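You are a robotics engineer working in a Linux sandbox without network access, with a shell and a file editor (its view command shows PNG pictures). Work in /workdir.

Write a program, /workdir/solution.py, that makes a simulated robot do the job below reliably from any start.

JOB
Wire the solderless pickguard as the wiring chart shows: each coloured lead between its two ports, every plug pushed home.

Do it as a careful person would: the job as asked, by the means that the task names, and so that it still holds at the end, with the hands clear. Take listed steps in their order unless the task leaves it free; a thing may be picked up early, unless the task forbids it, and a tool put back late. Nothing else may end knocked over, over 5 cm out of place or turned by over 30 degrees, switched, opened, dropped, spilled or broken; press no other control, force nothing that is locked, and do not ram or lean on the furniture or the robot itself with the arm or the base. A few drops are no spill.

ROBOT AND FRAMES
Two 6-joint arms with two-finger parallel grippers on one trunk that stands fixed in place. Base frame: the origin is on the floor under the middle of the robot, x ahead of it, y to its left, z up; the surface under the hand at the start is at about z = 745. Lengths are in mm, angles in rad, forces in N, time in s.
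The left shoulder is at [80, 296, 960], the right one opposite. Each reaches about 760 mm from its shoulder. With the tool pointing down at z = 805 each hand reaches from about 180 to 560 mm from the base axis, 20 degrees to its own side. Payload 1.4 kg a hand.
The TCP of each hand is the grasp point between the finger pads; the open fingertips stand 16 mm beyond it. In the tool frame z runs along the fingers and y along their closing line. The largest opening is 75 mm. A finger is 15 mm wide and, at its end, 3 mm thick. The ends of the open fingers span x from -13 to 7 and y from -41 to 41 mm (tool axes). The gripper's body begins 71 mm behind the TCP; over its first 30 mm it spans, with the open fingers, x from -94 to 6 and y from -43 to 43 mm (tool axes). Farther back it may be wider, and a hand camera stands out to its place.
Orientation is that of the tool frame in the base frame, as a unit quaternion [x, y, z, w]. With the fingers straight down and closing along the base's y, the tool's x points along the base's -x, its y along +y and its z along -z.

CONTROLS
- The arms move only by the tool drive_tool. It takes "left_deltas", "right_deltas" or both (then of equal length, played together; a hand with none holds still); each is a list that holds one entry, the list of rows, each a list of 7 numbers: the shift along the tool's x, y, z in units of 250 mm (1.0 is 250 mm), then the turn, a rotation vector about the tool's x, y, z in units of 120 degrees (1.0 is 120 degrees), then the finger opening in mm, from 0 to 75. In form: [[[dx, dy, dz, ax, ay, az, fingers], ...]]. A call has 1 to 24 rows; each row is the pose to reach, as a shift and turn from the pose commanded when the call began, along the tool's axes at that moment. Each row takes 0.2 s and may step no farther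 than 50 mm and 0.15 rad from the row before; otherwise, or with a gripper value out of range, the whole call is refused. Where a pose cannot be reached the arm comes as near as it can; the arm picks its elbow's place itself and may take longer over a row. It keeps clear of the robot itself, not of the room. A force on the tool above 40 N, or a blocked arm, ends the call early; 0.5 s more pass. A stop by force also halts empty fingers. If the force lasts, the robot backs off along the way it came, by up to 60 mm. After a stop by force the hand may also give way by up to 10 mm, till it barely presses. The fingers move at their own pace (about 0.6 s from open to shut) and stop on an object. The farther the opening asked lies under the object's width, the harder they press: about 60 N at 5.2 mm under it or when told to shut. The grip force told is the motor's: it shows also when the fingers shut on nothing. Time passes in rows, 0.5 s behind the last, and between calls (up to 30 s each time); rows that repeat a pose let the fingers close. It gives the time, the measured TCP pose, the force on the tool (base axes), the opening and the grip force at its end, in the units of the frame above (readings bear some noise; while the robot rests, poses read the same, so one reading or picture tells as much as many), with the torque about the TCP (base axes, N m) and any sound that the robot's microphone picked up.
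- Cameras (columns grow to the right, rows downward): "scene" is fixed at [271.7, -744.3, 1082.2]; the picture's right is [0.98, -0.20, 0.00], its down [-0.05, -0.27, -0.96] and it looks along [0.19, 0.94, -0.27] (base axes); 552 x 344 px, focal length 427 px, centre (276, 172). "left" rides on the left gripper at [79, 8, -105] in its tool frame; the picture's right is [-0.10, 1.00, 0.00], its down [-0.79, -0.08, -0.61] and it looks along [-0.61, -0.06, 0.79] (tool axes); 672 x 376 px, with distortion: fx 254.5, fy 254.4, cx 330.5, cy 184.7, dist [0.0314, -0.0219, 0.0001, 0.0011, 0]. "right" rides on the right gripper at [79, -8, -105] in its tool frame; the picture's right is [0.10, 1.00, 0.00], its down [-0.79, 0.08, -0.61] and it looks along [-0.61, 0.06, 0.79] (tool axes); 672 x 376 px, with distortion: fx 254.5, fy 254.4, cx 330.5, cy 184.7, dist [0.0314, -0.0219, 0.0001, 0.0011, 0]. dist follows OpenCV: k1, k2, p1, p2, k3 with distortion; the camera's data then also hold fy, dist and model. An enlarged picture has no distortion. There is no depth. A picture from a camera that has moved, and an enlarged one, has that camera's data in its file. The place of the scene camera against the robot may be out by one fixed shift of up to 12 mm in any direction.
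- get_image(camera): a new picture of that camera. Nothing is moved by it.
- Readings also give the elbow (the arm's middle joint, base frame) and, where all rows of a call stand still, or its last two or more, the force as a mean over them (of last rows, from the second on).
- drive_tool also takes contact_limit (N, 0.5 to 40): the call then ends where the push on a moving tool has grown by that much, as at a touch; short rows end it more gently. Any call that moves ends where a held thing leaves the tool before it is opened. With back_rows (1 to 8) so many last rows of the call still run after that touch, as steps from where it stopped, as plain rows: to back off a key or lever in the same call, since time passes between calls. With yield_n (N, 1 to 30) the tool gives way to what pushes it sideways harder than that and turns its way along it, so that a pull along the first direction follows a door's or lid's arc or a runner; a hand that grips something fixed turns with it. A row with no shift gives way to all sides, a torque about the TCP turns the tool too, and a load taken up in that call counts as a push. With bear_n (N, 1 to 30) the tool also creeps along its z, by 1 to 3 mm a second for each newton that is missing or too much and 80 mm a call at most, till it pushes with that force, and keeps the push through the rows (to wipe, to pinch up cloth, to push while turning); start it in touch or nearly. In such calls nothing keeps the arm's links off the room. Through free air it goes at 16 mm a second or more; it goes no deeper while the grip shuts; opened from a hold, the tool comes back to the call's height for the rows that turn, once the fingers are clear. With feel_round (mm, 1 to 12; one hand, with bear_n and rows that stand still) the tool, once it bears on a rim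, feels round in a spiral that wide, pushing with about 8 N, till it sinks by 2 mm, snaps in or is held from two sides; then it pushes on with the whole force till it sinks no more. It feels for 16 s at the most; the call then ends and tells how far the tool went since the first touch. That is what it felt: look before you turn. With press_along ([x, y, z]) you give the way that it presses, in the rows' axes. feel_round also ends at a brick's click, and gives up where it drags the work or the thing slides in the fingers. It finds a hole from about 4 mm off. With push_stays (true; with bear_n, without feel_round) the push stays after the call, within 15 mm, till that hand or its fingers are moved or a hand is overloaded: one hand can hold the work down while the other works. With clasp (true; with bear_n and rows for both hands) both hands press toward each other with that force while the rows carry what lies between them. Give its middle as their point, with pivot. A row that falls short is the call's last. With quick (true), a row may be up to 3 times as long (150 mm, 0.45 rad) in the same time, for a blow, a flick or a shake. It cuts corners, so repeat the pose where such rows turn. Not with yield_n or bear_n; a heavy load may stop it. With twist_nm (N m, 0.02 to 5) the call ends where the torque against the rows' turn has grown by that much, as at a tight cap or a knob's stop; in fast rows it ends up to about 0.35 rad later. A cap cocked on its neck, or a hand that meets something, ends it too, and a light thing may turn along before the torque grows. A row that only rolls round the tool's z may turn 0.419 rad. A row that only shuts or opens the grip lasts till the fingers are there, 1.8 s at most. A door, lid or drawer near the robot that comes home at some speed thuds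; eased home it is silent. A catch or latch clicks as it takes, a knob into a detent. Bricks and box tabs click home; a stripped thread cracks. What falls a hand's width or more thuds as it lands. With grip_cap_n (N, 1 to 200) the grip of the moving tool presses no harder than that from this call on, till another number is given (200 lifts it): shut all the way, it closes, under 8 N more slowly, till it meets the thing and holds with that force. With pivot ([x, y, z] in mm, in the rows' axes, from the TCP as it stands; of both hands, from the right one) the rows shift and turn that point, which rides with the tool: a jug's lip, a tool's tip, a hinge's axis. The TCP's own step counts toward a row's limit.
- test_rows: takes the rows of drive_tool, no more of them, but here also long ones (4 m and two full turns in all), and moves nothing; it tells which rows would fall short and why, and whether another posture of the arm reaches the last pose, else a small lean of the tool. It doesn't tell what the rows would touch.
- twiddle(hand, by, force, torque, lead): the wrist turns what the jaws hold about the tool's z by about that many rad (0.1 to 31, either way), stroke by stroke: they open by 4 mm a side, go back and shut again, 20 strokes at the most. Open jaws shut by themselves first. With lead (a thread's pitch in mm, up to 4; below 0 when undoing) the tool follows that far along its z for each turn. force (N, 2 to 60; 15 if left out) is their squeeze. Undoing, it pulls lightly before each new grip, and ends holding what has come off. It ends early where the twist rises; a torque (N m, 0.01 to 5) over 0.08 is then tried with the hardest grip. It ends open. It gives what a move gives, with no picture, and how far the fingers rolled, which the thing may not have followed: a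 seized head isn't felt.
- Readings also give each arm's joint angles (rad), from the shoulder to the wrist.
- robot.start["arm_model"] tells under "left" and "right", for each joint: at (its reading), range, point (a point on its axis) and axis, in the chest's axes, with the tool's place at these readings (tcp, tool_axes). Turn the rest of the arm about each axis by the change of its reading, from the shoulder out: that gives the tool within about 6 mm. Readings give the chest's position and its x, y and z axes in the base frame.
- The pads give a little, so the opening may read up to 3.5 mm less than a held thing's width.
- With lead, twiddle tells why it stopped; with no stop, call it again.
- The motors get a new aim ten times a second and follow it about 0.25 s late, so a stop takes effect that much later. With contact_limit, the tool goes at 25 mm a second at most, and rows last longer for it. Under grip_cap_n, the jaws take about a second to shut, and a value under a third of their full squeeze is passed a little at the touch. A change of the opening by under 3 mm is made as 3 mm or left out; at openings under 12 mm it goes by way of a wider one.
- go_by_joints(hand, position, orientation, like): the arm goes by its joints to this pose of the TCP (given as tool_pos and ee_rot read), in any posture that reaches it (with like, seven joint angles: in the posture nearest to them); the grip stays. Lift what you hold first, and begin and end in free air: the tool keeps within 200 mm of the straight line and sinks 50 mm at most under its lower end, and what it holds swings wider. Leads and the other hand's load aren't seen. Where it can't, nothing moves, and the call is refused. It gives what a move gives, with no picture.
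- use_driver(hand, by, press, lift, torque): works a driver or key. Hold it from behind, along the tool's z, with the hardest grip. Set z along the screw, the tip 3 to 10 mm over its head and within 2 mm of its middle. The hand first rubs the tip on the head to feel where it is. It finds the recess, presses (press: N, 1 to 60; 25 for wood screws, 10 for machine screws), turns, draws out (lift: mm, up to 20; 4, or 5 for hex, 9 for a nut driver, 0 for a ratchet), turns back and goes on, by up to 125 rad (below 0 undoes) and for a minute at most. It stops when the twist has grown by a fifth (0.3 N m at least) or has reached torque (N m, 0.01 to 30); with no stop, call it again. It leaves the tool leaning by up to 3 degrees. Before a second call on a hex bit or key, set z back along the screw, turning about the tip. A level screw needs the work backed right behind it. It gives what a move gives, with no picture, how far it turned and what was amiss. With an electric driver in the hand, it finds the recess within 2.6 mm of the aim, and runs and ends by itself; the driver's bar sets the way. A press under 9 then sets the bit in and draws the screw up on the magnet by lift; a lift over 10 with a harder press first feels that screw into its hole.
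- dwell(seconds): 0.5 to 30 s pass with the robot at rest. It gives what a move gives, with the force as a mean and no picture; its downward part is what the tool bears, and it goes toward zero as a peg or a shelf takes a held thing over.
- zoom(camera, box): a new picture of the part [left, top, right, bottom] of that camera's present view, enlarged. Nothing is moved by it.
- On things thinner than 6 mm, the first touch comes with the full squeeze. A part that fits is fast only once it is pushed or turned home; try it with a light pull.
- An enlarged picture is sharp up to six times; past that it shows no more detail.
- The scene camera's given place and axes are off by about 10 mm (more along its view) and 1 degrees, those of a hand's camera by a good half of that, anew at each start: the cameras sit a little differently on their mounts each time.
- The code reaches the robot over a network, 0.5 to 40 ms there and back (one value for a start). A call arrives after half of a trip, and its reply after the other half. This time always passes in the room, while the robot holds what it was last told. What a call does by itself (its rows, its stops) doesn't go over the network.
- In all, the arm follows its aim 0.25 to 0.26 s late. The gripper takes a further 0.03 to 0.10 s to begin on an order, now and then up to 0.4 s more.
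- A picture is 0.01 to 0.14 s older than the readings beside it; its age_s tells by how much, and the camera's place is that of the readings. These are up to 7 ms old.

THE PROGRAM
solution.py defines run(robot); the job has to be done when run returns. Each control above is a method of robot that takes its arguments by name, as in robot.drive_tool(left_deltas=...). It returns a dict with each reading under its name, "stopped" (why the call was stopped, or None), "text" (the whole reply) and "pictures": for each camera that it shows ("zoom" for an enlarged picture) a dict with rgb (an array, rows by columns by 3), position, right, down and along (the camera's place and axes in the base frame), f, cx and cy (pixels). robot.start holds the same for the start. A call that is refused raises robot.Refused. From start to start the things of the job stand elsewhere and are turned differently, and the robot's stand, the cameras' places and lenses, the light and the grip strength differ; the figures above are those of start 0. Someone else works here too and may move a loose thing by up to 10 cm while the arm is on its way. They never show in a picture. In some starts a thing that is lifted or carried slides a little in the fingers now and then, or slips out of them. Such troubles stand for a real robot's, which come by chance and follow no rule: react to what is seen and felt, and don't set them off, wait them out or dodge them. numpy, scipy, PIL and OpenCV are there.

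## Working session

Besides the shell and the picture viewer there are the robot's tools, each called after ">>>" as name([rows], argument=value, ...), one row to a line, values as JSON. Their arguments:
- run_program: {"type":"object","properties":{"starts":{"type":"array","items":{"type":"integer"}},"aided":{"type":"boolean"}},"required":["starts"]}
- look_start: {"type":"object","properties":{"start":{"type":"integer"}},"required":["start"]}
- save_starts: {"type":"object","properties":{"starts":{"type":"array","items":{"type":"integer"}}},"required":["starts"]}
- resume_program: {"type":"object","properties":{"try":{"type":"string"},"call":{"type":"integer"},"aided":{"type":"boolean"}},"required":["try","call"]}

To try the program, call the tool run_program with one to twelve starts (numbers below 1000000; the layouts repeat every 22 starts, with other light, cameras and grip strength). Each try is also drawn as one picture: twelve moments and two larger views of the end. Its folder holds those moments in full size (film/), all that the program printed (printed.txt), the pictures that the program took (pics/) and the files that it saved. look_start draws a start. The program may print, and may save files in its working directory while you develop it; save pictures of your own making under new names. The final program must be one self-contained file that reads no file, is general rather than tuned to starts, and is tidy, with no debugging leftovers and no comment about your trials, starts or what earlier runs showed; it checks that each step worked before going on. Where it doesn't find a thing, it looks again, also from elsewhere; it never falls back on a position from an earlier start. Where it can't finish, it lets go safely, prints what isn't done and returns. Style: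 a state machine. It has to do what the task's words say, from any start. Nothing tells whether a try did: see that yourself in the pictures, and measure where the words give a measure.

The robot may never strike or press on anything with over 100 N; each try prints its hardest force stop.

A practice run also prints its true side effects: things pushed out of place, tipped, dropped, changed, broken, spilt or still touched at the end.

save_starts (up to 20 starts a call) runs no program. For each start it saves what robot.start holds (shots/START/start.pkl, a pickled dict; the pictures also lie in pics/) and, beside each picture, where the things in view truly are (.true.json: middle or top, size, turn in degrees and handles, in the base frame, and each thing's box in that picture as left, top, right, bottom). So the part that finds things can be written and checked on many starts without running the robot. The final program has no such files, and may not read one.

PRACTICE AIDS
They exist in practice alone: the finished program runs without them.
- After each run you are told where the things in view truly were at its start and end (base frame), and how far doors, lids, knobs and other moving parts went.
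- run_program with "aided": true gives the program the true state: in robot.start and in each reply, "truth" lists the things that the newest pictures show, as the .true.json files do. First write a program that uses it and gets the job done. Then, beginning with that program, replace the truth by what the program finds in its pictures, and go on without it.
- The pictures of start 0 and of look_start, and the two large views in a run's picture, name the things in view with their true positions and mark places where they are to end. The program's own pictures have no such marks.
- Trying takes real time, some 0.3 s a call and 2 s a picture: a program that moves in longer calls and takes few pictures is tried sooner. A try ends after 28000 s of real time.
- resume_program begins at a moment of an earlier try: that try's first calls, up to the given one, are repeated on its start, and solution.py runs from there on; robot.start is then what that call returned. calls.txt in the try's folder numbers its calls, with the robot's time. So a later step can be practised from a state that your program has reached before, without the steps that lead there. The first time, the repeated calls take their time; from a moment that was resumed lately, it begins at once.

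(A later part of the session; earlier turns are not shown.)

```bash
cd /workdir && cat dev/pair.py dev/plan.py
```

```text
from skills import *

# ---------------------------------------------------------------------------
# Taking both plugs of a lead, one in each hand
# ---------------------------------------------------------------------------

APART = 104.0
OVERBEND = 18.0
DBG = False  # DEV
CATCH_PLACES = ((405, 95, 1090), (455, 25, 1090), (470, 110, 1180), (480, 20, 1170), (450, 110, 1250), (400, 20, 1250),
                (420, 110, 1330), (390, 20, 1330), (400, 90, 1400))
SQUARE_HOLDS = [upright_hold(lean) for lean in LEANS[::2]]
MAKESHIFT_HOLDS = [turn("z", roll) @ upright_hold(lean) for roll in (0, 180) for lean in range(60, 181, 30)]
MAKESHIFT_HOLDS += [shift(*PADS) @ turn("z", roll) @ turn("x", side) @ shift(0, 0, -5) for roll in (0, 180) for side in (90, -90)]


def lift_clear(hand, centre=None):
    """Raise the held plug, in an arc about the other end of its cord if that is known, till that end hangs free."""
    start = hand.pose
    boot, lean = apply(start @ hand.hold, BOOT), np.degrees(np.arctan2(start[0, 2], -start[2, 2]))
    if boot[2] > 250:
        return
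    centre = boot * (1, 1, 0) + 26 * UP if centre is None else centre
    out, poses = (boot - centre) * (1, 1, 0), []
    for k, (a, radius) in enumerate(((15, 141), (30, 138), (45, 136), (62, 135), (70, 175))):
        place = centre + unit(out) * min(np.linalg.norm(out), radius * np.cos(a * DEGREE))
        place[2] = max(boot[2], centre[2] + radius * np.sin(a * DEGREE))
        poses.append(shift(*(place - boot)) @ blend(start, pointing(start[:3, 3], lean + 15), k / 5))
    hand.go(poses, pace=12)
    hand.go([pointing(poses[-1][:3, 3] + 70 * UP, lean + 27)], pace=20)


def present(holder, looks):
    """Hold the lead high, with the fingers level and the cord leaving toward the other arm; for every second look, away."""
    s, flip = holder.side, -1 if looks % 2 else 1
    pose = pointing((0, 0, 0), 78) @ turn("z", -78 * s * flip * np.sign(holder.hold[0, 0]))
    back = -(turn("z", -58 * s) @ pose @ holder.hold)[:3, 0]
    heading = -s * np.clip(s * np.degrees(np.arctan2(back[1], back[0])), 0, 64)
    pose = holder.bench.base @ shift(460, 150 * s, 1320 - 40 * (looks // 2 % 2)) @ turn("z", heading) @ pose
    holder.go(holder.swing(holder.pose, pose))


def hanging_from(holder):
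    """The usual frame of the plug that hangs from a held one: its top faces the other arm."""
    boot = apply(holder.pose @ holder.hold, BOOT + (26, 0, -21)) - (CORD - 22) * UP
    top = -(holder.bench.base @ turn("z", 46 * holder.side))[:3, 0]
    return frame(np.c_[UP, np.cross(top, UP), top], boot) @ shift(*-BOOT)


def sight_hanging(hand, plug, usual, lean):
    """Bring the free hand before the hanging plug, and find that. A lead that lay loose may hang in any way."""
    trust = 0.2 if hand.other.square and plug.facing < 0 else 0.05
    for back, reach in ((70, 34), (120, 62)):
        hand.go([usual @ inv(upright_hold(lean)) @ shift(0, 0, -back)], 50, pace=40)
        seen = sight_loose(hand, plug.colour, usual, reach, 180, trust)
        if seen is not None:
            return seen
    raise Trouble(f"the {plug.colour} plug is not seen hanging from its cord")


def sight_again(hand, plug, expected, reach, spread, trust):
    seen = sight_loose(hand, plug.colour, expected, reach, spread, trust)
    if seen is None:
        raise Trouble(f"the {plug.colour} plug is lost from sight")
    return seen


def gap(*hands):
    """How far two grippers are apart, each given as its pose and its opening."""
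    return cdist(*(apply(pose, hand_points(opening)) for pose, opening in hands)).min()


def turned_toward(a, b, degrees):
    """Direction a, turned by so much toward direction b."""
    return Rot.from_rotvec(unit(np.cross(a, b)) * degrees * DEGREE).apply(a)


def overbent(hanging):
    """The direction in which to draw a plug's cord to undo a kink behind it: a little beyond straight, as it springs back."""
    return turned_toward(STRAIGHT, hanging, -min(OVERBEND, np.degrees(np.arccos(min(1, hanging @ STRAIGHT)))))


def stances(holder, hanging):
    """Ways to take a hanging plug to a place for catching. High up, the holder has to raise its fingers for that.

    Gives the holder's pose with the fingers raised, and the motions open to it from there, each with its merit.
    """
    boot, axis = apply(holder.pose @ holder.hold, BOOT), unit(np.cross(holder.pose[:3, 2], UP))
    places = apply(holder.bench.base, np.array(CATCH_PLACES) * (1, holder.side, 1))
    motions = [(degrees, shift(*place) @ turn("z", degrees) @ shift(*-apply(hanging, MIDDLE)))
               for place, degrees in product(places, range(-105, 106, 15))]
    for rise in (0, 17, -17, 34, 51):
        pose = about(boot, frame(Rot.from_rotvec(axis * rise * DEGREE).as_matrix())) @ holder.pose
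        rooms = [holder.room(motion @ pose) for _, motion in motions]
        yield pose, [(min(room, 0.3) - abs(degrees) / 1000 - abs(rise) / 300, motion)
                     for room, (degrees, motion) in zip(rooms, motions) if room > 0.08]
        motions = [option for room, option in zip(rooms, motions) if room < 0.2]


def arrangements(hand, hanging, holds):
    """Ways to get one of the holds on a plug that hangs askew: the merit, the plug's motion, the holder's pose and the hold."""
    up = hanging[2, :3]
    for (holding, motions), hold in product(stances(hand.other, hanging), holds):
        opening, poses = width_in(hold) + 24, [hanging @ inv(hold) @ shift(0, 0, -back) for back in (0, 70)]
        ways = [up] if is_square(hold) else [up, overbent(up)]
        cord = apply(hold, np.vstack([BOOT + np.outer(range(40, 120, 10), way) for way in ways]))
        clear = min(6 + cdist(cord, hand_points(opening)).min(), *(gap((holding, 12), (pose, opening)) for pose in poses))
        for merit, motion in motions if clear > 18 else ():
            room = min(hand.room(motion @ poses[0]), 0.5)
            if room > 0.1 and hand.room(motion @ poses[1]) > 0.05:
                merit += room + min(clear, 40) / 100 - is_square(hold) * abs(lean_of(hold) - 24) / 100
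                yield merit, motion, motion @ holding, hold


def arrange(hand, hanging, options):
    """Move the lead and bring the free hand before its hanging plug. Gives the plug's frame, and the hold to take."""
    _, motion, holding, hold = max(options, key=lambda option: option[0])
    hand.bench.note('arrange', hand, u=hanging[2, :3], tool=hold[2, :3], pads=hold[1, :3], score=_, at=apply(inv(hand.bench.base) @ motion @ hanging, MIDDLE), turn=untwist(motion)[5] / DEGREE, rise=angle(holding, motion @ hand.other.pose), n=len(options))  # DEV
    holder, goal = hand.other, motion @ hanging @ inv(hold) @ shift(0, 0, -70)
    rest(hand)
    holder.go(holder.swing(holder.pose, holding), pace=20)
    hand.go([*hand.swing(hand.pose, goal @ shift(0, 0, -30)), goal], width_in(hold) + 24, pace=35)
    return motion @ hanging, hold


def close_in(hand, plug, seen, pose_for, opening):
    """Bring the pads round a free plug by sight; pose_for(frame) gives the tool's pose for that. Gives the plug's frame."""
    for step in range(8):
        goal = pose_for(seen)
        miss = apply(inv(hand.pose) @ goal, PADS) - PADS
        if (np.abs(miss) < ((2.0, 3.0, 1.3) if step < 4 else (3.5, 5.0, 4.0))).all():
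            break
        if step < 2:
            hand.go([goal @ shift(0, 0, -30 * (step == 0))], opening, pace=12)
        else:
            hand.creep(hand.pose @ shift(*miss))
        seen = sight_again(hand, plug, seen, 10, 40, 0.2)
    return seen


def catch(hand, plug, lean):
    """Grip the plug that hangs from the other hand, and tell whether it hung within reach.

    It is gripped from its top; only after several looks does a makeshift hold do.
    """
    expected, hold = hanging_from(hand.other), upright_hold(lean)
    plug.looks += 1
    seen = sight_hanging(hand, plug, expected, lean)
    for _ in range(3):
        if angle(seen, expected) < 40 and hand.room(seen @ inv(hold)) > 0.02:
            break
        options = list(arrangements(hand, seen, SQUARE_HOLDS))
        if not options and plug.looks > 1:
            options = list(arrangements(hand, seen, MAKESHIFT_HOLDS))
        if not options:
            hand.bench.note('no way', hand, u=seen[2, :3], looks=plug.looks)  # DEV
            return False
        expected, hold = arrange(hand, seen, options)
        seen = sight_again(hand, plug, expected, 28, 180, 0.1)
    seen = close_in(hand, plug, seen, lambda seen: seen @ inv(hold), width_in(hold) + 24)
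    shut_on(hand, plug, seen, is_square(hold))
    plug.facing, plug.hanging, plug.looks = 1, seen[2, :3], 0
    if hand.square:
        hand.close = hand.shot(NOSE_VIEW, 5.5)
        sight_held(hand)
    return True


def ways_to_point(hand, leaving, place, along):
    """Ways to bring the held plug's boot to a place, and one of its directions along another: the spin, and the poses."""
    boot = hand.hold @ shift(*BOOT)
    start = hand.pose @ boot
    least = Rot.align_vectors([along], [start[:3, :3] @ leaving])[0]
    for spin in range(-150, 151, 30):
        goal = frame((Rot.from_rotvec(along * spin * DEGREE) * least).as_matrix() @ start[:3, :3], place)
        poses = [blend(start, goal, share) @ inv(boot) for share in (0.25, 0.5, 0.75, 1)]
        if all(hand.room(pose) > 0.15 for pose in poses[::-1]):
            yield spin, poses


def face_each_other(giver, leaving, kept_leaving):
    """Bring the hands side by side, so that each plug has the other in a given direction of its own.

    Gives the direction toward the giver's plug; None if the arms cannot do it.
    """
    keeper, base, options = giver.other, giver.bench.base, []
    middle = apply(base, (430, 0, 1120))
    for dip, heading in product((60, 40, 20, 0), (-30, 0, 30, 60)):
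        along = (base @ turn("z", (90 + heading) * giver.side) @ turn("y", dip))[:3, 0]
        keeping = list(ways_to_point(keeper, kept_leaving, middle - 62 * along, along))
        giving = list(ways_to_point(giver, leaving, middle + 62 * along, -along)) if keeping else []
        giver.bench.note('dir', giver, dip=dip, heading=heading, k=[a for a, _ in keeping], g=[a for a, _ in giving], gap=max([min(gap((a, 11), (b, 30)) for a, b in zip(kept, given)) for (a, kept), (b, given) in product(keeping, giving)], default=0)) if DBG else 0  # DEV
        for (a, kept), (b, given) in product(keeping, giving):
            options.append((abs(a + b) + (abs(a) + abs(b)) / 2 - 2 * dip, along, kept, given))
    for cost, along, kept, given in sorted(options, key=lambda option: option[0]):
        if all(gap((a, 11), (b, 30)) > 18 for a, b in zip(kept, given)):
            giver.bench.note('face', giver, cost=cost, along=along, leaving=leaving, n=len(options))  # DEV
            go_together({keeper: kept, giver: given}, pace=15)
            return along
    return None


def tauten(hand, along):
    """Draw a hand away from the other till the cord between them pulls, and come back a little."""
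    to_aim = lambda mm: shift(*(hand.read[:3, :3] @ hand.pose[:3, :3].T @ along * mm)) @ hand.aim
    pull = lambda: (hand.other.force - hand.force) @ (inv(hand.bench.base)[:3, :3] @ along) / 2
    hand.settle()
    slack = pull()
    for _ in range(14):
        play({hand: [to_aim(2), to_aim(4)]})
        hand.bench.note('taut', hand, pull=pull() - slack, F=hand.force, G=hand.other.force, apart=np.linalg.norm(apply(hand.pose @ hand.hold, BOOT) - apply(hand.other.pose @ hand.other.hold, BOOT)))  # DEV
        if pull() - slack > 3:
            break
    hand.bench.note('tight', hand, pics=[hand.other.shot((0, 0, 60), 1.5).picture['index'], hand.shot(NOSE_VIEW, 2.5).picture['index']])  # DEV
    play(rows_through({hand: [to_aim(-25)]}, 5))


def eased(hand, direction, limit):
    """A direction of the held plug, turned by up to `limit` degrees away from the gripper's body."""
    ahead = hand.hold[2, :3]
    return turned_toward(direction, ahead, np.clip(np.degrees(np.arccos(direction @ ahead)) - 45, 0, limit))


def give_up_hold(giver):
    """Let a plug go, so that it hangs from the other hand. The cord is first drawn straight, as far as the arms allow."""
    for limit in (0, 15, 30, 50):
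        along = face_each_other(giver, eased(giver, overbent(giver.plug.hanging), limit), eased(giver.other, STRAIGHT, 20 + limit))
        if along is not None:
            break
    else:
        raise Trouble(f"the hands cannot pass the {giver.plug.colour} lead")
    tauten(giver, along)
    giver.bench.note('release', giver, limit=limit, pics=[giver.other.shot((0, 0, 60), 1.5).picture['index']])  # DEV
    giver.grip(giver.width + 30)
    withdraw(giver)


def part_hands(holder, catcher):
    """Take the hands from one above the other to side by side."""
    s, base = holder.side, holder.bench.base
    go_together({holder: [base @ pointing((460, 135 * s, 1220), 65, -25 * s) @ turn("z", 10 * s)],
                 catcher: [base @ pointing((460, 40 * s, 1160), 85, 40 * s)]})


def bring_down(first, hole):
    """Take both plugs down to the board: the first hand's over the hole, the other's beside it."""
    second = first.other
    pose = lambda hand, place, tilt: shift(*(HOLES[hole] + place)) @ turn("x", -tilt * hand.side) @ inv(hand.hold)
    for swing in np.radians((0, 20, 40)):
        x, y = -APART * np.sin(swing), APART * np.cos(swing) * second.side
        waiting = pose(second, (x, y, 80), 26), pose(second, (x, y, 50), 32)
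        if min(map(second.room, waiting)) > 0.08:
            break
    go_together({first: [pose(first, 75 * UP, 12)], second: [waiting[0]]})
    second.fix()
    first.fix()
    go_together({first: [pose(first, 24 * UP, 0)], second: [waiting[1]]})
    first.fix()


def lay_down(hand):
    """Let go of a plug from just above the board, or above the free front of its base if it is held high."""
    place = (hand.pose @ hand.hold)[:3, 3]
    if place[2] > TRAVEL:
        place[:2] = -105, 70 + 45 * hand.side
        hand.go([grasp_pose(place * (1, 1, 0), 40, 250)])
    place[2] = hand.bench.clear_height([place], 30)[0] + NOSE + 6
    hand.go([grasp_pose(place, 20)], pace=15)
    withdraw(hand)


# ---------------------------------------------------------------------------
# Picking up a plug that lies loose
# ---------------------------------------------------------------------------


def opening_for(pose, lying):
    return min(width_in(inv(pose) @ lying) + 13, 44)


def top_grasps(hands, lying):
    """Ways to grip a lying plug from above, across two flat sides: the cost of each, the hand and its pose."""
    middle, bench = apply(lying, MIDDLE), hands[0].bench
    for axis, lean in product((*lying[:3, 1:3].T, *-lying[:3, 1:3].T), (0, 12, 24)):
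        yaw = np.degrees(np.arctan2(-axis[0], axis[1]))
        pose = shift(*middle) @ turn("y", -lean) @ pointing((0, 0, 0), 0, yaw) @ shift(0, 0, -12)
        skew = np.degrees(np.arccos(min(1, pose[:3, 1] @ axis)))
        hull = apply(pose, hand_points(opening_for(pose, lying)))
        lift = max(0, (bench.clear_height(hull, 2) + 1.5 - hull[:, 2]).max())
        pose = shift(0, 0, lift) @ pose
        for hand in hands if skew < 35 and lift < 5 else ():
            room = min(0.3, *(hand.room(pose @ shift(0, 0, -back)) for back in (0, 50)))
            aside = apply(inv(bench.base), middle)[1] * hand.side
            if room > 0.06:
                yield lift + skew / 8 + abs(yaw) / 60 - 5 * room - aside / 200, hand, pose


def loose_plugs(hand, colour):
    """The frames of the plugs of a colour that lie in the hand's view."""
    hand.fix()
    found = [sight_loose(hand, colour, shift(*(place - MIDDLE)), 14, 180, 0) for place in patches(hand, colour)]
    return [lying for lying in found if lying is not None]


def pick_up(hand, plug, lying, pose):
    """Grip a lying plug, for which a tool pose has been chosen from afar. The hold is a makeshift one."""
    travel(hand, pose @ shift(0, 0, -50), opening_for(pose, lying))
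    hand.fix()
    lying = sight_loose(hand, plug.colour, lying, 18, 180, 0.05)
    grasps = [] if lying is None else list(top_grasps([hand], lying))
    if not grasps:
        raise Trouble(f"the {plug.colour} plug cannot be gripped where it lies")
    pose = min(grasps, key=lambda option: option[0] + angle(option[2], pose) / 30)[2]
    pose_for = lambda seen: shift(*(apply(seen, MIDDLE) - apply(lying, MIDDLE))) @ pose
    shut_on(hand, plug, close_in(hand, plug, lying, pose_for, opening_for(pose, lying)), False)
from pair import *

# ---------------------------------------------------------------------------
# Planning. Where a hand cannot reach a port, it puts its plug into a free one
# for the time being, and the plugs are then moved on one at a time.
# ---------------------------------------------------------------------------

LONG_LEAN = 24

# Each side of the board is wired from the outside in, so that no slack lies on a free port.
LEFT_LEADS, RIGHT_LEADS, MIDDLE_LEAD = ("white", "yellow", "red"), ("orange", "black", "purple", "green"), "blue"


def least_lean(hand, place):
    """The least lean with which a hand works at a place with ease, else at all; None if it is out of reach."""
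    for lean in LEANS:
        room = min(hand.room(shift(5, 0, 0) @ grasp_pose(place, lean, height)) for height in (30, 0))
        if room > (0.2 if lean < LONG_LEAN else 0.1):
            return lean
    return None


def spans(a, b):
    """Whether a cord is long enough for plugs in these two ports."""
    return np.linalg.norm(HOLES[a] - HOLES[b]) < CORD - 30


def in_line(a, b):
    """Whether the cord of a plug in one port is likely to lie on another."""
    x, y, _ = HOLES[b] - HOLES[a]
    return x > 25 and abs(y) < 0.9 * x


def left_of(a, b):
    """Whether one place is left of another. Of two that are nearly in line, the nearer counts as the left one."""
    return (a - b) @ (-0.1, 1, 0) > 0


def crosses(start, goal, fixed):
    """Whether a plug has to pass its partner on its way, which leaves a coil in the cord."""
    return left_of(start, fixed) != left_of(goal, fixed)


def outward(colour):
    """The side of the board, along its y, on which the slack of a lead is laid."""
    return 1 if colour in LEFT_LEADS else -1


def lifted_way(colour, start, port, fixed):
    """The way to a port for a plug whose partner is seated: so high that the cord does not drag round other plugs.

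    A plug that ends up as the outer one goes out with the slack before it comes in.
    """
    outer = {fixed, port} == set(CHART[colour]) and left_of(HOLES[port], HOLES[fixed]) == (outward(colour) > 0)
    end = HOLES[fixed] + (8, 100 * outward(colour), 0) if outer else HOLES[port]
    places = np.linspace(start, end, 7)
    apart = np.linalg.norm((places - HOLES[fixed])[:, :2], axis=1)
    places[:, 2] = PORT_TOP + np.sqrt(np.maximum((CORD - 42) ** 2 - apart ** 2, 35 ** 2))
    return places


class Planner:
    def __init__(self, bench):
        self.hands, self.to_base = bench.hands, inv(bench.base)
        self.lean = {(hand, port): least_lean(hand, HOLES[port]) for hand in self.hands for port in PORTS}
        self.misses = Counter()

    @contextmanager
    def trying(self, hand, port):
        """A hand that falls short of a port has to lean more there. One that misses it had better use another."""
        try:
            yield
        except OutOfReach:
            self.lean[hand, port] = next((lean for lean in LEANS if lean > (self.lean[hand, port] or 99) + 4), None)
            self.walks.cache_clear()
            raise
        except Missed:
            self.misses[hand, port] += 1
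            self.walks.cache_clear()
            raise

    def strain(self, hand, port, lean):
        """The cost of plugging into a port, in moves of a plug. An arm that has to lean far aims badly."""
        return lean / 100 + 1.5 * (lean >= LONG_LEAN) + 10 * (lean > LONG_LEAN) + 3 * self.misses[hand, port]

    def leftward(self, place):
        return apply(self.to_base, place)[1]

    def nearest_hand(self, place):
        """The lean and the hand that best reach a place."""
        options = [(least_lean(hand, place) or 99, hand) for hand in self.hands]
        lean, hand = min(options, key=lambda option: (option[0], -option[1].side * self.leftward(place)))
        if lean not in LEANS:
            raise Trouble("a plug is out of reach")
        return lean, hand

    def mover(self, a, b):
        """The strain, the lean and the hand that take a plug from one port to another; None if neither hand can."""
        leans = {hand: max(self.lean[hand, a], self.lean[hand, b]) for hand in self.hands
                 if self.lean[hand, a] and self.lean[hand, b]}
        options = [(self.strain(hand, b, lean), lean, hand) for hand, lean in leans.items()]
        side = self.leftward((HOLES[a] + HOLES[b]) / 2)
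        return min(options, key=lambda option: (option[0], -option[2].side * side), default=None)

    @lru_cache(None)
    def walks(self, goal, taken):
        """For each pair of ports that a lead's plugs may stand in: the cost of going on to the goal, and the next pair."""
        best, queue = {}, [(0.0, goal, goal), (0.0, goal[::-1], goal)]
        free = [port for port in PORTS if port not in taken]
        movers = {pair: self.mover(*pair) for pair in product(PORTS, PORTS)}
        while queue:
            cost, pair, after = heapq.heappop(queue)
            if pair in best:
                continue
            best[pair] = cost, after
            for k, port in product((0, 1), free):
                moved, fixed = pair[k], pair[1 - k]
                before = (fixed, port) if k else (port, fixed)
                if before not in best and port not in pair and spans(port, fixed) and movers[port, moved]:
                    risk = 4 * crosses(HOLES[port], HOLES[moved], HOLES[fixed]) + 5 * in_line(fixed, moved)
                    heapq.heappush(queue, (cost + 1 + movers[port, moved][0] + risk, before, pair))
        return best

    def ports_for(self, hand):
        """The ports that a hand can serve, with the plug as it holds it or may catch it, and the strain of each."""
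        limit = max(LEANS[0], lean_of(hand.hold) + 3.9) if hand.plug else LEANS[-1]
        leans = {port: self.lean[hand, port] or 99 for port in PORTS}
        return {port: self.strain(hand, port, lean) for port, lean in leans.items() if lean <= limit}

    def first_ports(self, colour, taken, left, right):
        """The best two ports to put a lead's plugs into first, among those given for each hand."""
        options = [(cost + 4 * left_of(HOLES[b], HOLES[a]) + left[a] + right[b], (a, b))
                   for (a, b), (cost, _) in self.walks(CHART[colour], taken).items()
                   if a in left and b in right and taken.isdisjoint((a, b))]
        if not options:
            raise Trouble(f"the ports of the {colour} lead are out of reach")
        return min(options)[1]

    def order(self):
        """The side of the board that is farther from the robot's middle comes first, while the other's ports are free."""
        sides = LEFT_LEADS + RIGHT_LEADS if self.leftward(np.zeros(3)) > 0 else RIGHT_LEADS + LEFT_LEADS
        return [*sides, MIDDLE_LEAD]


def doubtful(planner, plugs, side):
    """Those plugs on one side of the board that do not show well down in their ports, seen from above."""
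    plugs = [plug for plug in plugs if (HOLES[plug.hole][1] + 30) * side > 0]
    if not plugs:
        return
    place = np.array([-75, 40 if side > 0 else -90, 170])
    hand = planner.nearest_hand(place * (1, 1, 0.3))[1]
    travel(hand, pointing(place, 15), 75)
    hand.fix()
    for plug in plugs:
        fit = hand.look_closely(apply(inv(hand.pose), HOLES[plug.hole] + 9 * UP), hand.pose @ hand.mount)
        standing = sight_standing(hand, plug, fit.camera)
        if standing is None or standing[2, 3] > PORT_TOP + 0.7:
            yield plug
```

```bash
cd /workdir && cat dev/machine.py dev/devlog.py tmp/devstub.py tmp/build.py
```

```text
from plan import *

# ---------------------------------------------------------------------------
# The state machine
# ---------------------------------------------------------------------------

State = Enum("State", "CALIBRATE LOCATE SURVEY CHOOSE TAKE FETCH LIFT CATCH EXCHANGE LOWER SEAT WALK PRESS CHECK RECOVER FINISH DONE")
MAX_SETBACKS, MAX_PRESSES = 8, 2
BOARD_LOOKOUTS = ((320, 125, 975), (390, 105, 1000), (260, 105, 1000), (330, 230, 1000))
RACK_LOOKOUTS = ((-45, 190, 220), (-90, 150, 220), (-20, 230, 220))
PLUG_LOOKOUTS = ((-90, 280, 190), (-140, 150, 220), (0, 220, 190), (-60, 60, 190))


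class Job:
    """Each state is the method of its name, and returns the next state."""

    def __init__(self, robot):
        self.robot, self.bench = robot, Bench()
        self.hands = self.bench.hands = [Hand(robot, name, self.bench) for name in ("left", "right")]
        self.planner, self.setbacks, self.checked = None, Counter(), False
        self.colour, self.targets, self.first, self.pivot = None, {}, None, None

    def run(self):
        state = State.CALIBRATE
        while state is not State.DONE:
            self.bench.note('state', job=self, state=state)  # DEV
            try:
                state = getattr(self, state.name.lower())()
            except (Trouble, self.robot.Refused) as trouble:
                print(f"{state.name}: {trouble}")
                self.bench.note('trouble', job=self, trouble=trouble)  # DEV
                self.setbacks[self.colour] += 1
                state = State.RECOVER if self.setbacks[self.colour] < MAX_SETBACKS + 3 else State.FINISH

    @property
    def lead(self):
        return [plug for plug in self.bench.plugs if plug.colour == self.colour]

    @property
    def holders(self):
        return [hand for hand in self.hands if hand.plug]

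    def wired(self, colour):
        return {plug.hole for plug in self.bench.plugs if plug.colour == colour} == set(CHART[colour])

    def taken_ports(self):
        return frozenset(plug.hole for plug in self.bench.plugs if plug.colour != self.colour and plug.hole in PORTS)

    def choose_ports(self):
        """Choose the port for each hand. A plug whose partner is on its way stays where it is."""
        staying = {plug.hole: 0 for plug in self.lead if plug.hole in PORTS and self.holders}
        options = [staying if staying and not hand.plug else self.planner.ports_for(hand) for hand in self.hands]
        self.targets = dict(zip(self.hands, self.planner.first_ports(self.colour, self.taken_ports(), *options)))

    def lean_for(self, hand):
        return self.planner.lean[hand, self.targets[hand]] or LONG_LEAN

    def calibrate(self):
        """Find how each camera sits on its gripper."""
        waiting = self.hands
        for lean in (20, 45, 5):
            go_together({hand: [self.bench.base @ pointing((290, 330 * hand.side, 990), lean)] for hand in waiting}, pace=40)
            waiting = [hand for hand in waiting if not hand.calibrate()]
            if not waiting:
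                break
        return State.LOCATE

    def locate(self):
        """Find the board."""
        for x, y, z in BOARD_LOOKOUTS:
            go_together({hand: [self.bench.base @ pointing((x, y * hand.side, z), 5)] for hand in self.hands}, pace=40)
            fits = {hand: find_board(hand.mask(hand.shot(), 3), self.bench) for hand in self.hands}
            poses = {hand: fit.camera @ inv(hand.mount) for hand, fit in fits.items() if fit}
            boards = [hand.read @ inv(pose) for hand, pose in poses.items()]
            if boards:
                board = blend(boards[0], boards[-1], 0.5)
                self.bench.base = inv(shift(*board[:3, 3]) @ turn("z", np.arctan2(board[1, 0], board[0, 0]) / DEGREE))
                for hand, pose in poses.items():
                    self.bench.note('board', hand, fit=fits[hand])  # DEV
                    hand.learn(pose)
                return State.SURVEY
        raise Trouble("the pickguard is not seen")

    def survey(self):
        """Find which lead belongs to which row of the racks."""
        for x, y, z in RACK_LOOKOUTS:
            go_together({hand: [pointing((x, y * hand.side, z), 5)] for hand in self.hands}, pace=40)
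            for hand in self.hands:
                hand.fix()
                hand.white = white_of(hand)
            colours = read_racks(self.hands)
            if colours:
                self.bench.plugs = [Plug(colour, 1 if x < 0 else -1, f"rack {x:+d} {y:+d}")
                                    for colour, y in zip(colours, RACK_ROWS) for x in RACK_ENDS]
                self.planner = Planner(self.bench)
                return State.CHOOSE
        raise Trouble("the leads are not seen")

    def choose(self):
        """Choose the next lead, and what it needs. The work is checked after the first side of the board, and at the end."""
        todo = [colour for colour in self.planner.order() if self.setbacks[colour] < MAX_SETBACKS]
        proud = {plug.colour for plug in self.bench.plugs if plug.proud and plug.presses < MAX_PRESSES}
        self.colour = next((colour for colour in todo if not self.wired(colour) or colour in proud), None)
        halfway = set(filter(self.wired, CHART)) in (set(LEFT_LEADS), set(RIGHT_LEADS))
        if not self.checked and (halfway or self.colour is None):
            return State.CHECK
        if self.colour is None:
            return State.FINISH
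        self.checked = False
        if all(plug.hole in PORTS for plug in self.lead):
            return State.PRESS if self.wired(self.colour) else State.WALK
        self.choose_ports()
        return State.TAKE

    def take(self):
        """Draw one plug of the lead out of its hole."""
        plug = min(self.lead, key=lambda plug: (plug.hole is None, plug.facing < 0))
        if plug.hole is None:
            return State.FETCH
        place = HOLES[plug.hole]
        self.pivot = place * (-0.9, 1, 1) + BOOT[2] * UP if plug.hole in RACK_HOLES else None
        lean, hand = self.planner.nearest_hand(place)
        if not grasp(hand, plug, max(lean, self.lean_for(hand))):
            return State.TAKE
        draw(hand)
        return State.LIFT

    def fetch(self):
        """Search for a lead with both plugs loose, first on the side of its rack, and pick one plug up."""
        skip = self.setbacks[self.colour] % len(PLUG_LOOKOUTS)
        for x, y, z in PLUG_LOOKOUTS[skip:] + PLUG_LOOKOUTS[:skip]:
            for hand in self.hands[::1 if self.lead[0].row > 0 else -1]:
                lookout = pointing((x, y * hand.side, z), 5)
                if hand.room(lookout) < 0.05:
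                    continue
                travel(hand, lookout, 75)
                found = loose_plugs(hand, self.colour)
                grasps = [(*option, lying) for lying in found for option in top_grasps(self.hands, lying)]
                if grasps:
                    _, hand, pose, lying = min(grasps, key=lambda option: option[0])
                    self.pivot = next((apply(other, BOOT) for other in found if other is not lying), None)
                    pick_up(hand, self.lead[0], lying, pose)
                    return State.LIFT
        raise Trouble(f"no plug of the {self.colour} lead is seen where it can be gripped")

    def lift(self):
        """Lift the held plug till the other one hangs from it."""
        holder, pivot, self.pivot = self.holders[0], self.pivot, None
        self.bench.partner(holder.plug).hole = None
        lift_clear(holder, pivot)
        return State.CATCH

    def catch(self):
        """Grip the hanging plug with the free hand."""
        holder = self.holders[0]
        catcher, plug = holder.other, self.bench.partner(holder.plug)
        present(holder, plug.looks)
        if not catch(catcher, plug, self.lean_for(catcher)):
            if plug.looks > 2:
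                raise Trouble(f"the {plug.colour} plug hangs out of reach")
            withdraw(catcher)
            return State.CATCH
        if not (holder.square and catcher.square):
            self.first = holder if catcher.square else catcher
            return State.EXCHANGE
        part_hands(holder, catcher)
        return State.LOWER

    def exchange(self):
        """Let the plug that is in a makeshift hold hang free, to catch it anew."""
        plug = self.first.plug
        give_up_hold(self.first)
        plug.releases += 1
        if plug.releases > 2:
            raise Trouble(f"the {plug.colour} plug is still not caught squarely")
        return State.CATCH

    def lower(self):
        """Bring both plugs down. The slack will lie on the side of the hand that goes second."""
        self.choose_ports()
        ports, final = self.targets, set(self.targets.values()) == set(CHART[self.colour])
        self.first = max(self.hands, key=lambda hand: (in_line(ports[hand.other], ports[hand]),
                                                       (hand.side == outward(self.colour)) != final))
        bring_down(self.first, ports[self.first])
        return State.SEAT

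    def seat(self):
        """Push one held plug home."""
        hand = self.first if self.first.plug else self.first.other
        port, way = self.targets[hand], ()
        if not hand.other.plug:
            rest(hand.other)
            hand.fix()
            if hand is self.first:
                way = lifted_way(self.colour, (hand.pose @ hand.hold)[:3, 3], port, self.bench.partner(hand.plug).hole)
        with self.planner.trying(hand, port):
            carry(hand, port, way)
            insert(hand, port)
        leave(hand)
        return State.SEAT if self.holders else State.CHOOSE

    def walk(self):
        """Draw out a plug that stands in a port for the time being, to move it on."""
        ports = tuple(plug.hole for plug in self.lead)
        walks = self.planner.walks(CHART[self.colour], self.taken_ports())
        if ports not in walks or not self.taken_ports().isdisjoint(CHART[self.colour]):
            raise Trouble(f"the ports of the {self.colour} lead are taken or out of reach")
        plug, goal = next((plug, goal) for plug, goal in zip(self.lead, walks[ports][1]) if plug.hole != goal)
        _, lean, self.first = self.planner.mover(plug.hole, goal)
        self.targets[self.first] = goal
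        with self.planner.trying(self.first, plug.hole):
            if not grasp(self.first, plug, lean):
                return State.CHOOSE
        draw(self.first)
        return State.SEAT

    def press(self):
        """Push home a plug that stands proud of its port."""
        plug = next(plug for plug in self.lead if plug.proud and plug.presses < MAX_PRESSES)
        plug.presses, plug.proud = plug.presses + 1, False
        lean, hand = self.planner.nearest_hand(HOLES[plug.hole])
        if grasp(hand, plug, lean):
            press(hand, hand.force[2], NOSE)
            leave(hand)
        return State.CHOOSE

    def check(self):
        """Look whether every plug is well down in its port, from close by where that is in doubt."""
        seated = [plug for plug in self.bench.plugs if plug.hole in PORTS and self.wired(plug.colour)]
        for plug in [plug for side in (1, -1) for plug in doubtful(self.planner, seated, side)]:
            lean, hand = self.planner.nearest_hand(HOLES[plug.hole])
            standing = inspect(hand, plug, lean)
            plug.proud = standing is not None and standing[2, 3] > PORT_TOP + 0.5
        self.setbacks.update(plug.colour for plug in seated if plug.hole is None)
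        self.checked = True
        return State.CHOOSE

    def recover(self):
        """Find out what the hands still hold, and go on from there."""
        if self.setbacks[None] >= MAX_SETBACKS:
            return State.FINISH
        if self.planner is None:
            return State.LOCATE
        for hand in self.hands:
            hand.settle()
            if hand.width < 7 or hand.plug and hand.plug.hole:
                let_go(hand)
        for hand in self.holders:
            partner = self.bench.partner(hand.plug)
            if not hand.square and (hand.other.plug or partner.hole in PORTS):
                let_go(hand)
        for hand in self.hands:
            if not hand.plug:
                withdraw(hand)
        if self.setbacks[self.colour] >= MAX_SETBACKS:
            self.put_away()
        if len(self.holders) != 1:
            return State.LOWER if self.holders else State.CHOOSE
        self.first = self.holders[0]
        if self.bench.partner(self.first.plug).hole not in PORTS:
            return State.LIFT
        self.first.rise(np.clip(PORT_TOP + 45 - self.first.pose[2, 3], 0, 25), pace=8)
        self.choose_ports()
        return State.SEAT

    def put_away(self):
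        """Give up the lead in hand."""
        for hand in self.holders:
            if hand.other.plug:
                withdraw(hand)
            else:
                lay_down(hand)

    def finish(self):
        """Clear the hands, and tell what is not done."""
        for step in (self.put_away, *(partial(withdraw, hand) for hand in self.hands)):
            try:
                step()
            except (Trouble, self.robot.Refused) as trouble:
                print(f"FINISH: {trouble}")
        undone = [f"the {colour} lead is not wired" for colour in CHART if not self.wired(colour)]
        undone += [f"the {plug.colour} plug in {plug.hole} may not be home" for plug in self.bench.plugs if plug.proud]
        print("Not done: " + "; ".join(undone) + "." if undone else "All leads are wired and pushed home.")
        return State.DONE


def run(robot):
    Job(robot).run()
"""development logging"""
import machine
from machine import *
import pickle,time,traceback
np.set_printoptions(precision=2,suppress=True,linewidth=220)
class Spy:
    def __init__(s,robot): s.r=robot; s.start=robot.start; s.Refused=robot.Refused; s.n=0; s.z=-1; s.last=robot.start
    def __getattr__(s,k):
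        f=getattr(s.r,k)
        def g(**kw):
            r=f(**kw); s.n+=1; s.lastany=r; s.last=r if 't' in r else s.last
            if k=='zoom': s.z+=1; r['pictures']['zoom']['index']=s.z
            return r
        return g
def snapshot(job):
    hs=[{k:(job.bench.plugs.index(v) if k=='plug' and v else v) for k,v in vars(h).items() if k not in('robot','bench','wide','close')} for h in job.hands]
    return dict(hands=hs,base=job.bench.base,plugs=[dict(vars(p)) for p in job.bench.plugs],pivot=job.pivot,colour=job.colour,targets={h.name:t for h,t in job.targets.items()},first=job.first and job.first.name,setbacks=job.setbacks.copy(),lean=job.planner and {(h.name,p):l for (h,p),l in job.planner.lean.items()})
def restore(job,s):
    b=job.bench; b.base=s['base']; b.plugs=[]
    for d in s['plugs']: p=Plug(d['colour'],d['facing'],'NECK'); vars(p).update(d); b.plugs.append(p)
    N={h.name:h for h in job.hands}
    for h,d in zip(job.hands,s['hands']):
        vars(h).update(d); h.plug=None if d['plug'] is None else b.plugs[d['plug']]
    job.pivot,job.colour,job.setbacks=s['pivot'],s['colour'],s['setbacks']; job.targets={N[k]:v for k,v in s['targets'].items()}; job.first=N.get(s['first'])
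    if s['lean']: job.planner=Planner(b); pass
class Log:
    def __init__(s,spy,hook=None): s.spy=spy; s.ev=[]; s.f=open('notes.txt','w'); s.hook=hook; s.snaps={}; s.t0=time.time(); s.say('start',time.strftime('%H:%M:%S')); s.c0=time.process_time()
    def say(s,*a): print(f"{s.spy.n} t{s.spy.last['t']}",*a,file=s.f,flush=True)
    def __call__(s,kind,hand=None,**k):
        if kind in('state','trouble'):
            job=k['job']; s.snaps[s.spy.n]=pickle.dumps((snapshot(job),k['state'].name if kind=='state' else 'RECOVER'))
            if kind=='state': s.say('=====',k['state'].name,job.colour,list(job.targets.values()),'real %.0f cpu %.0f'%(time.time()-s.t0,time.process_time()-s.c0))
            else: s.say('!!!!! TROUBLE',k['trouble'])
            if s.hook: s.hook(kind,job,k.get('state'))
            return
        e=dict(kind=kind,n=s.spy.n); fit=k.pop('fit',None); plug=k.pop('plug',None)
        if hand is not None: e.update(hand=hand.name,mount=hand.mount,width=hand.width,read=hand.read,joints=hand.joints,pose=hand.pose,plugs=[(p.colour,p.facing,p.hole) for p in hand.bench.plugs])
        if fit is not None: e.update(camera=fit.camera,share=fit.share,count=fit.count,pics=[t.shot.picture.get('index') for t in getattr(fit,'traces',[])])
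        if plug is not None: e['plug']=(plug.colour,plug.facing,plug.hole)
        h=hand.name[0] if hand else ''
        if kind=='drive':
            ex=[l for l in k['reply']['text'].split('\n') if not l.startswith(('left_','right_','chest','t:','left joints','right joints','stops so far'))]
            if ex or k['reply']['stopped']: s.say(h,'drive',ex,k['reply']['stopped'],'F',hand.force,'w',hand.width)
            return
        e.update(k); s.ev.append(e)
        if kind=='fix':
            T=fit.camera@inv(hand.mount); P=k['prior']@inv(hand.mount)
            s.say(h,'  fix',T[:3,3],'jump',T[:3,3]-P[:3,3],'%.1f deg share %.2f'%(angle(T,P),fit.share),fit.count,e['pics'],'w',hand.width)
        elif 'frame' in k:
            F=k['frame']; s.say(h,'   ',kind,e.get('plug',''),F[:3,3],'up',np.degrees(F[:3,2][:2]),'yaw %.0f'%np.degrees(np.arctan2(F[1,0],F[0,0])),'share %.2f'%fit.share,fit.count,e['pics'],*(['merit %.2f'%k['merit'],'off %.0f deg'%angle(inv(fit.camera),k['expected']),(inv(fit.camera)-k['expected'])[:3,3]] if 'merit' in k else []))
        elif kind=='held': H=k['hold']; s.say(h,'    held',H[:3,3],'lean %.1f a %.1f t %.1f score %.2f'%(lean_of(H),k['a'],k['t'],k['sc']),k['pics'])
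        elif fit is not None: s.say(h,kind,fit.camera[:3,3],'share %.2f'%fit.share,fit.count,e['pics'])
        else: s.say(h,'    ',kind,*[f'{a}={np.round(b,2) if isinstance(b,(float,np.ndarray)) else b}' for a,b in k.items() if a!='camera'])
    def save(s): pickle.dump(s.ev,open('log.pkl','wb')); pickle.dump(s.snaps,open('snaps.pkl','wb'))
def launch(robot,hook=None,resume=None,body=None,state=None):
    """resume=(run folder prefix, call number as in notes.txt)"""
    import glob
    spy=Spy(robot); first=None
    if resume:
        snap,first=pickle.loads(pickle.load(open(glob.glob(f'/workdir/runs/{resume[0]}*')[0]+'/snaps.pkl','rb'))[resume[1]])
        spy.start=dict(pickle.load(open('/workdir/shots/0/start.pkl','rb'))); spy.n=resume[1]; spy.last=robot.start if 't' in robot.start else {'t':0}
    job=Job(spy); log=job.bench.note=Log(spy,hook)
    if resume: restore(job,snap); first=State[state or first]; job.calibrate=lambda: first
    try:
        if body: body(job)
        else: job.run()
    except StopIteration: pass
    finally: log.say('END real %.0f cpu %.0f'%(time.time()-log.t0,time.process_time()-log.c0)); log.save()
    return job
def overview(job,y=0,x=-60,z=150,hand=None):
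    hand=hand or job.hands[int(job.planner.leftward((x,y,0))<0)]
    travel(hand,pointing((x,y,z),20),75); s=hand.shot((20,0,90),2); job.bench.note('OVERVIEW',hand,pics=[s.picture['index']])
def scene(job,p,zoom=3):
    c=job.robot.start['pictures']['scene']; bench=job.bench
    d=apply(inv(bench.base),p)-c['position'];u=c['cx']+c['f']*d@c['right']/(d@c['along']);v=c['cy']+c['f']*d@c['down']/(d@c['along']);w,h=276/zoom,172/zoom
    u=np.clip(u,w,552-w);v=np.clip(v,h,344-h)
    r=job.robot.zoom(camera='scene',box=[int(u-w),int(v-h),int(u+w),int(v+h)]); bench.note.say('SCENE',r['pictures']['zoom']['index']); return r
import sys; sys.path.insert(0,'/workdir/dev')
from devlog import *
def hook(kind,job,state):
    if kind=='trouble':
        scene(job,(0,0,200),1.0)
        if sum(job.setbacks.values())>=6: raise StopIteration
def run(robot): launch(robot,hook)
import re,sys
mods='geo model vision hand bench plugs skills pair plan machine'.split()
head=open('/workdir/dev/head.txt').read()
parts=[]
for m in mods:
    L=[l for l in open(f'/workdir/dev/{m}.py').read().split('\n') if not l.rstrip().endswith('# DEV') and not re.match(r'from (%s) import \*'%'|'.join(mods),l)]
    parts.append('\n'.join(L).strip('\n'))
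open(sys.argv[1] if len(sys.argv)>1 else '/workdir/solution.py','w').write(head+'\n'+'\n\n\n'.join(parts)+'\n')
```

```bash
cd /workdir/tmp && cat lv.py && cat ed.py && cat k5.py && cat k6.py && cat s.sh && cat mo.py
```

```text
# evaluate PlugSearch on logged sightings: lv.py k n out [idx..]
from rp import *
cv2.setNumThreads(1)
E=pickle.load(open('loose.pkl','rb'))
def shot_of(e):
    s=load(e['file']); s.covered=s.silhouette([apply(inv(e['mount']),h) for h in hand_hulls(e['width'])],1.2*s.f/145); return s
def one(i,trust=.03,spread=None):
    e=E[i]; s=PlugSearch(shot_of(e),e['white'],e['colour'],e['expected'],trust); f=s.run(e['args'][0],spread or e['args'][1]); return s,f
def show(shot,F,label,S=330):
    f=Fit([shot],loose_plug,inv(F),doubt(F@shift(*MIDDLE),.01,.01),(3,)); t=f.traces[0]; c=shot.project(apply(F,MIDDLE)); r=18*shot.f/apply(F,MIDDLE)[2]; k=S/2/r; M=np.array([[k,0,S/2-k*c[0]],[0,k,S/2-k*c[1]]])
    im=cv2.warpAffine((255*(shot.rgb[:,:,::-1]/255.)**.75).astype(np.uint8),M,(S,S),flags=cv2.INTER_CUBIC)
    for p,m,cl in zip(t.pixels,f.miss,f.clear): cv2.circle(im,tuple((M@[*p,1]).round().astype(int)),1,(0,255,0) if cl>.1 and abs(m)<1.2 else (0,200,255) if cl>.1 else (0,0,255),-1)
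    for j,l in enumerate(label.split('\n')): cv2.putText(im,l,(3,14+15*j),0,.45,(0,255,255),1)
    return im
def sheet(ims,cols):
    while len(ims)%cols: ims.append(ims[0]*0)
    cv2.imwrite('m.png',np.vstack([np.hstack(ims[k:k+cols]) for k in range(0,len(ims),cols)]))
if __name__=='__main__':
    if sys.argv[1]=='all':
        k=int(sys.argv[2]); hard=('033','036_start101','036_start79','036_start94','036_start72','030_start6')
        idx=[i for i,e in enumerate(E) if e['run'].startswith(hard) or e['colour']=='white' or e['run'].startswith(('036_start66','036_start70','031_start31')) or e['colour']=='black' and e['run'][:3]=='036']
        out={}
        for i in idx[k::2]:
            s,f=one(i); out[i]=[(inv(x.camera),x.merit,x.likeness,x.surprise) for x in s.best(12)]
        pickle.dump(out,open(f'new{k}.pkl','wb'))
    else:
        ims=[]
        for i in map(int,sys.argv[1:]):
            t=time.time(); s,f=one(i,spread=180); o=max((x for x in s.fits if angle(x.camera,f.camera)>25),key=lambda x:x.merit)
            ims.append(show(s.shot,inv(f.camera),f'{i} {f.merit:.2f} like {f.likeness:.2f} nx {o.merit-f.merit:.2f} {angle(o.camera,f.camera):.0f} dz {(inv(f.camera)-inv(E[i]["camera"]))[2,3]:.0f}'))
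        print(time.time()-t); sheet(ims,6)
def edit(p,*pairs):
    p='/workdir/dev/'+p; s=open(p).read()
    for a,b in pairs:
        if isinstance(a,tuple): i=s.index(a[0]); j=s.index(a[1],i) if a[1] else len(s); s=s[:i]+b+s[j:]; continue
        assert s.count(a)==1,(p,a,s.count(a))
        s=s.replace(a,b)
    open(p,'w').write(s)
from kin import *
import devlog,glob
def from_snap(run,call):
    snap,st=pickle.loads(pickle.load(open(f'/workdir/runs/{run}/snaps.pkl','rb'))[call])
    r=Kin(); job=Job(r); devlog.restore(job,dict(snap,lean=None))
    for h in job.hands:
        r.ch[h.name]=h.chain; r.q[h.name]=h.joints.copy(); h.lag=np.zeros(6); h.read=h.aim=r.T[h.name]=h.chain.forward(h.joints)[0]; r.w[h.name]=h.width
        h.shot=lambda *a,**k:type('S',(),dict(picture={'index':0}))
    return r,job
if __name__=='__main__':
  for run,call in (('036_start101',493),('036_start94',398)):
    r,job=from_snap(run,call); b=job.bench
    b.note=lambda kind,h=None,**k: print('  ',kind,{a:np.round(np.array(v,float),2).tolist() for a,v in k.items() if a!='pics'}) if kind in('face','dir') else None
    pair.DBG=True
    for h in job.hands: print(h.name,h.square,h.joints,'room',h.room(h.pose),'\n',(inv(b.base)@h.pose)[:3],'\n',h.hold[:3],h.plug.hanging)
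    g=job.first; t=time.time()
    print(face_each_other(g,eased(g,overbent(g.plug.hanging),30),eased(g.other,STRAIGHT,50)),time.time()-t)
from k5 import *
def ways(hand,leaving,places,along,shares):
    boot=hand.hold@shift(*BOOT); start=hand.pose@boot
    least=Rot.align_vectors([along],[start[:3,:3]@leaving])[0]
    for spin in range(-150,151,30):
        goal=frame((Rot.from_rotvec(along*spin*DEGREE)*least).as_matrix()@start[:3,:3])
        poses=[frame(blend(start,goal,s)[:3,:3],p)@inv(boot) for s,p in zip(shares,places)]
        if hand.room(poses[-1])>.15 and all(hand.room(p)>.04 for p in poses[:-1]): yield spin,poses
for run,call in (('036_start101',493),('036_start94',398)):
  for arc,shares in ((0,(.25,.5,.75,1)),(1,(.25,.5,.75,1)),(1,(0.05,.2,.55,1))):
    r,job=from_snap(run,call); b=job.bench; g=job.first; k=g.other; print(run,arc,shares)
    L,K=eased(g,overbent(g.plug.hanging),0),eased(k,STRAIGHT,20)
    middle=apply(b.base,(430,0,1120)); G0,K0=(apply(h.pose@h.hold,BOOT) for h in (g,k))
    for dip,heading in product((60,40,20,0),(-30,0,30,60)):
        along=(b.base@turn("z",(90+heading)*g.side)@turn("y",dip))[:3,0]
        mids=np.linspace((G0+K0)/2,middle,5)[1:]; half=np.linspace((G0-K0)/2,62*along,5)[1:]
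        if arc: half=62*unit(half)
        A=list(ways(k,K,mids-half,along,shares)); B=list(ways(g,L,mids+half,-along,shares)) if A else []
        gs=[(min(x),a,c,np.round(x)) for (a,p),(c,q) in product(A,B) for x in [[gap((u,11),(v,30)) for u,v in zip(p,q)]]]
        if gs: print('  ',dip,heading,max(gs,key=lambda t:t[0]))
# s.sh run_start from to : notes between call numbers
awk -v a=$2 -v b=$3 '$1>=a && $1<=b' /workdir/runs/$1/notes.txt | grep -v "drive \[.stops so far[^,]*,[^,]*\] None" | cut -c1-${4:-190}
# mo.py cols scale overlay(0/1) run:idx[,idx..] ...   crop centre option via env CROP=x0,y0,x1,y1
import os
from rp import *
cols=int(sys.argv[1]); sc=float(sys.argv[2]); ov=int(sys.argv[3]); ims=[]
crop=[int(v) for v in os.environ.get('CROP','0,0,672,378').split(',')]
for a in sys.argv[4:]:
    r,ii=a.split(':'); R=Run(r if '_' in r else os.environ.get('RUN','024')+'_start'+r)
    for i in map(int,ii.split(',')):
        s=R.shot(i); k=sc*672/s.width; im=cv2.resize(s.rgb[:,:,::-1],(int(672*sc),int(378*sc)),interpolation=cv2.INTER_CUBIC if k>1 else cv2.INTER_AREA)
        g=float(os.environ.get('GAMMA',1)); im=(255*(im/255.)**g).astype(np.uint8)
        for e in R.ev if ov else []:
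            if i in e.get('pics',[]) and 'camera' in e:
                fn={'standing':standing_plug,'loose':loose_plug}.get(e['kind'])
                if e['kind'] in('fix','lost') and ov>1:
                    b=Bench(); b.plugs=[Plug(*p) for p in e['plugs'] if p[2]]; fn=b.edges
                if fn:
                    t=Trace(s,fn(e['camera'][:3,3]),e['camera'])
                    for p in t.pixels[::2]: cv2.circle(im,tuple((p*k+(k-1)/2).round().astype(int)),1,(0,255,0) if e['kind'] in('fix','lost') else (255,0,255),-1)
        x0,y0,x1,y1=[int(v*sc) for v in crop]; im=im[y0:y1,x0:x1].copy()
        cv2.putText(im,f'{r[-7:]}:{i}',(5,18),0,.55,(0,255,255),2); ims.append(im)
while len(ims)%cols: ims.append(ims[0]*0)
cv2.imwrite('/workdir/tmp/m.png',np.vstack([np.hstack(ims[k:k+cols]) for k in range(0,len(ims),cols)]))
```

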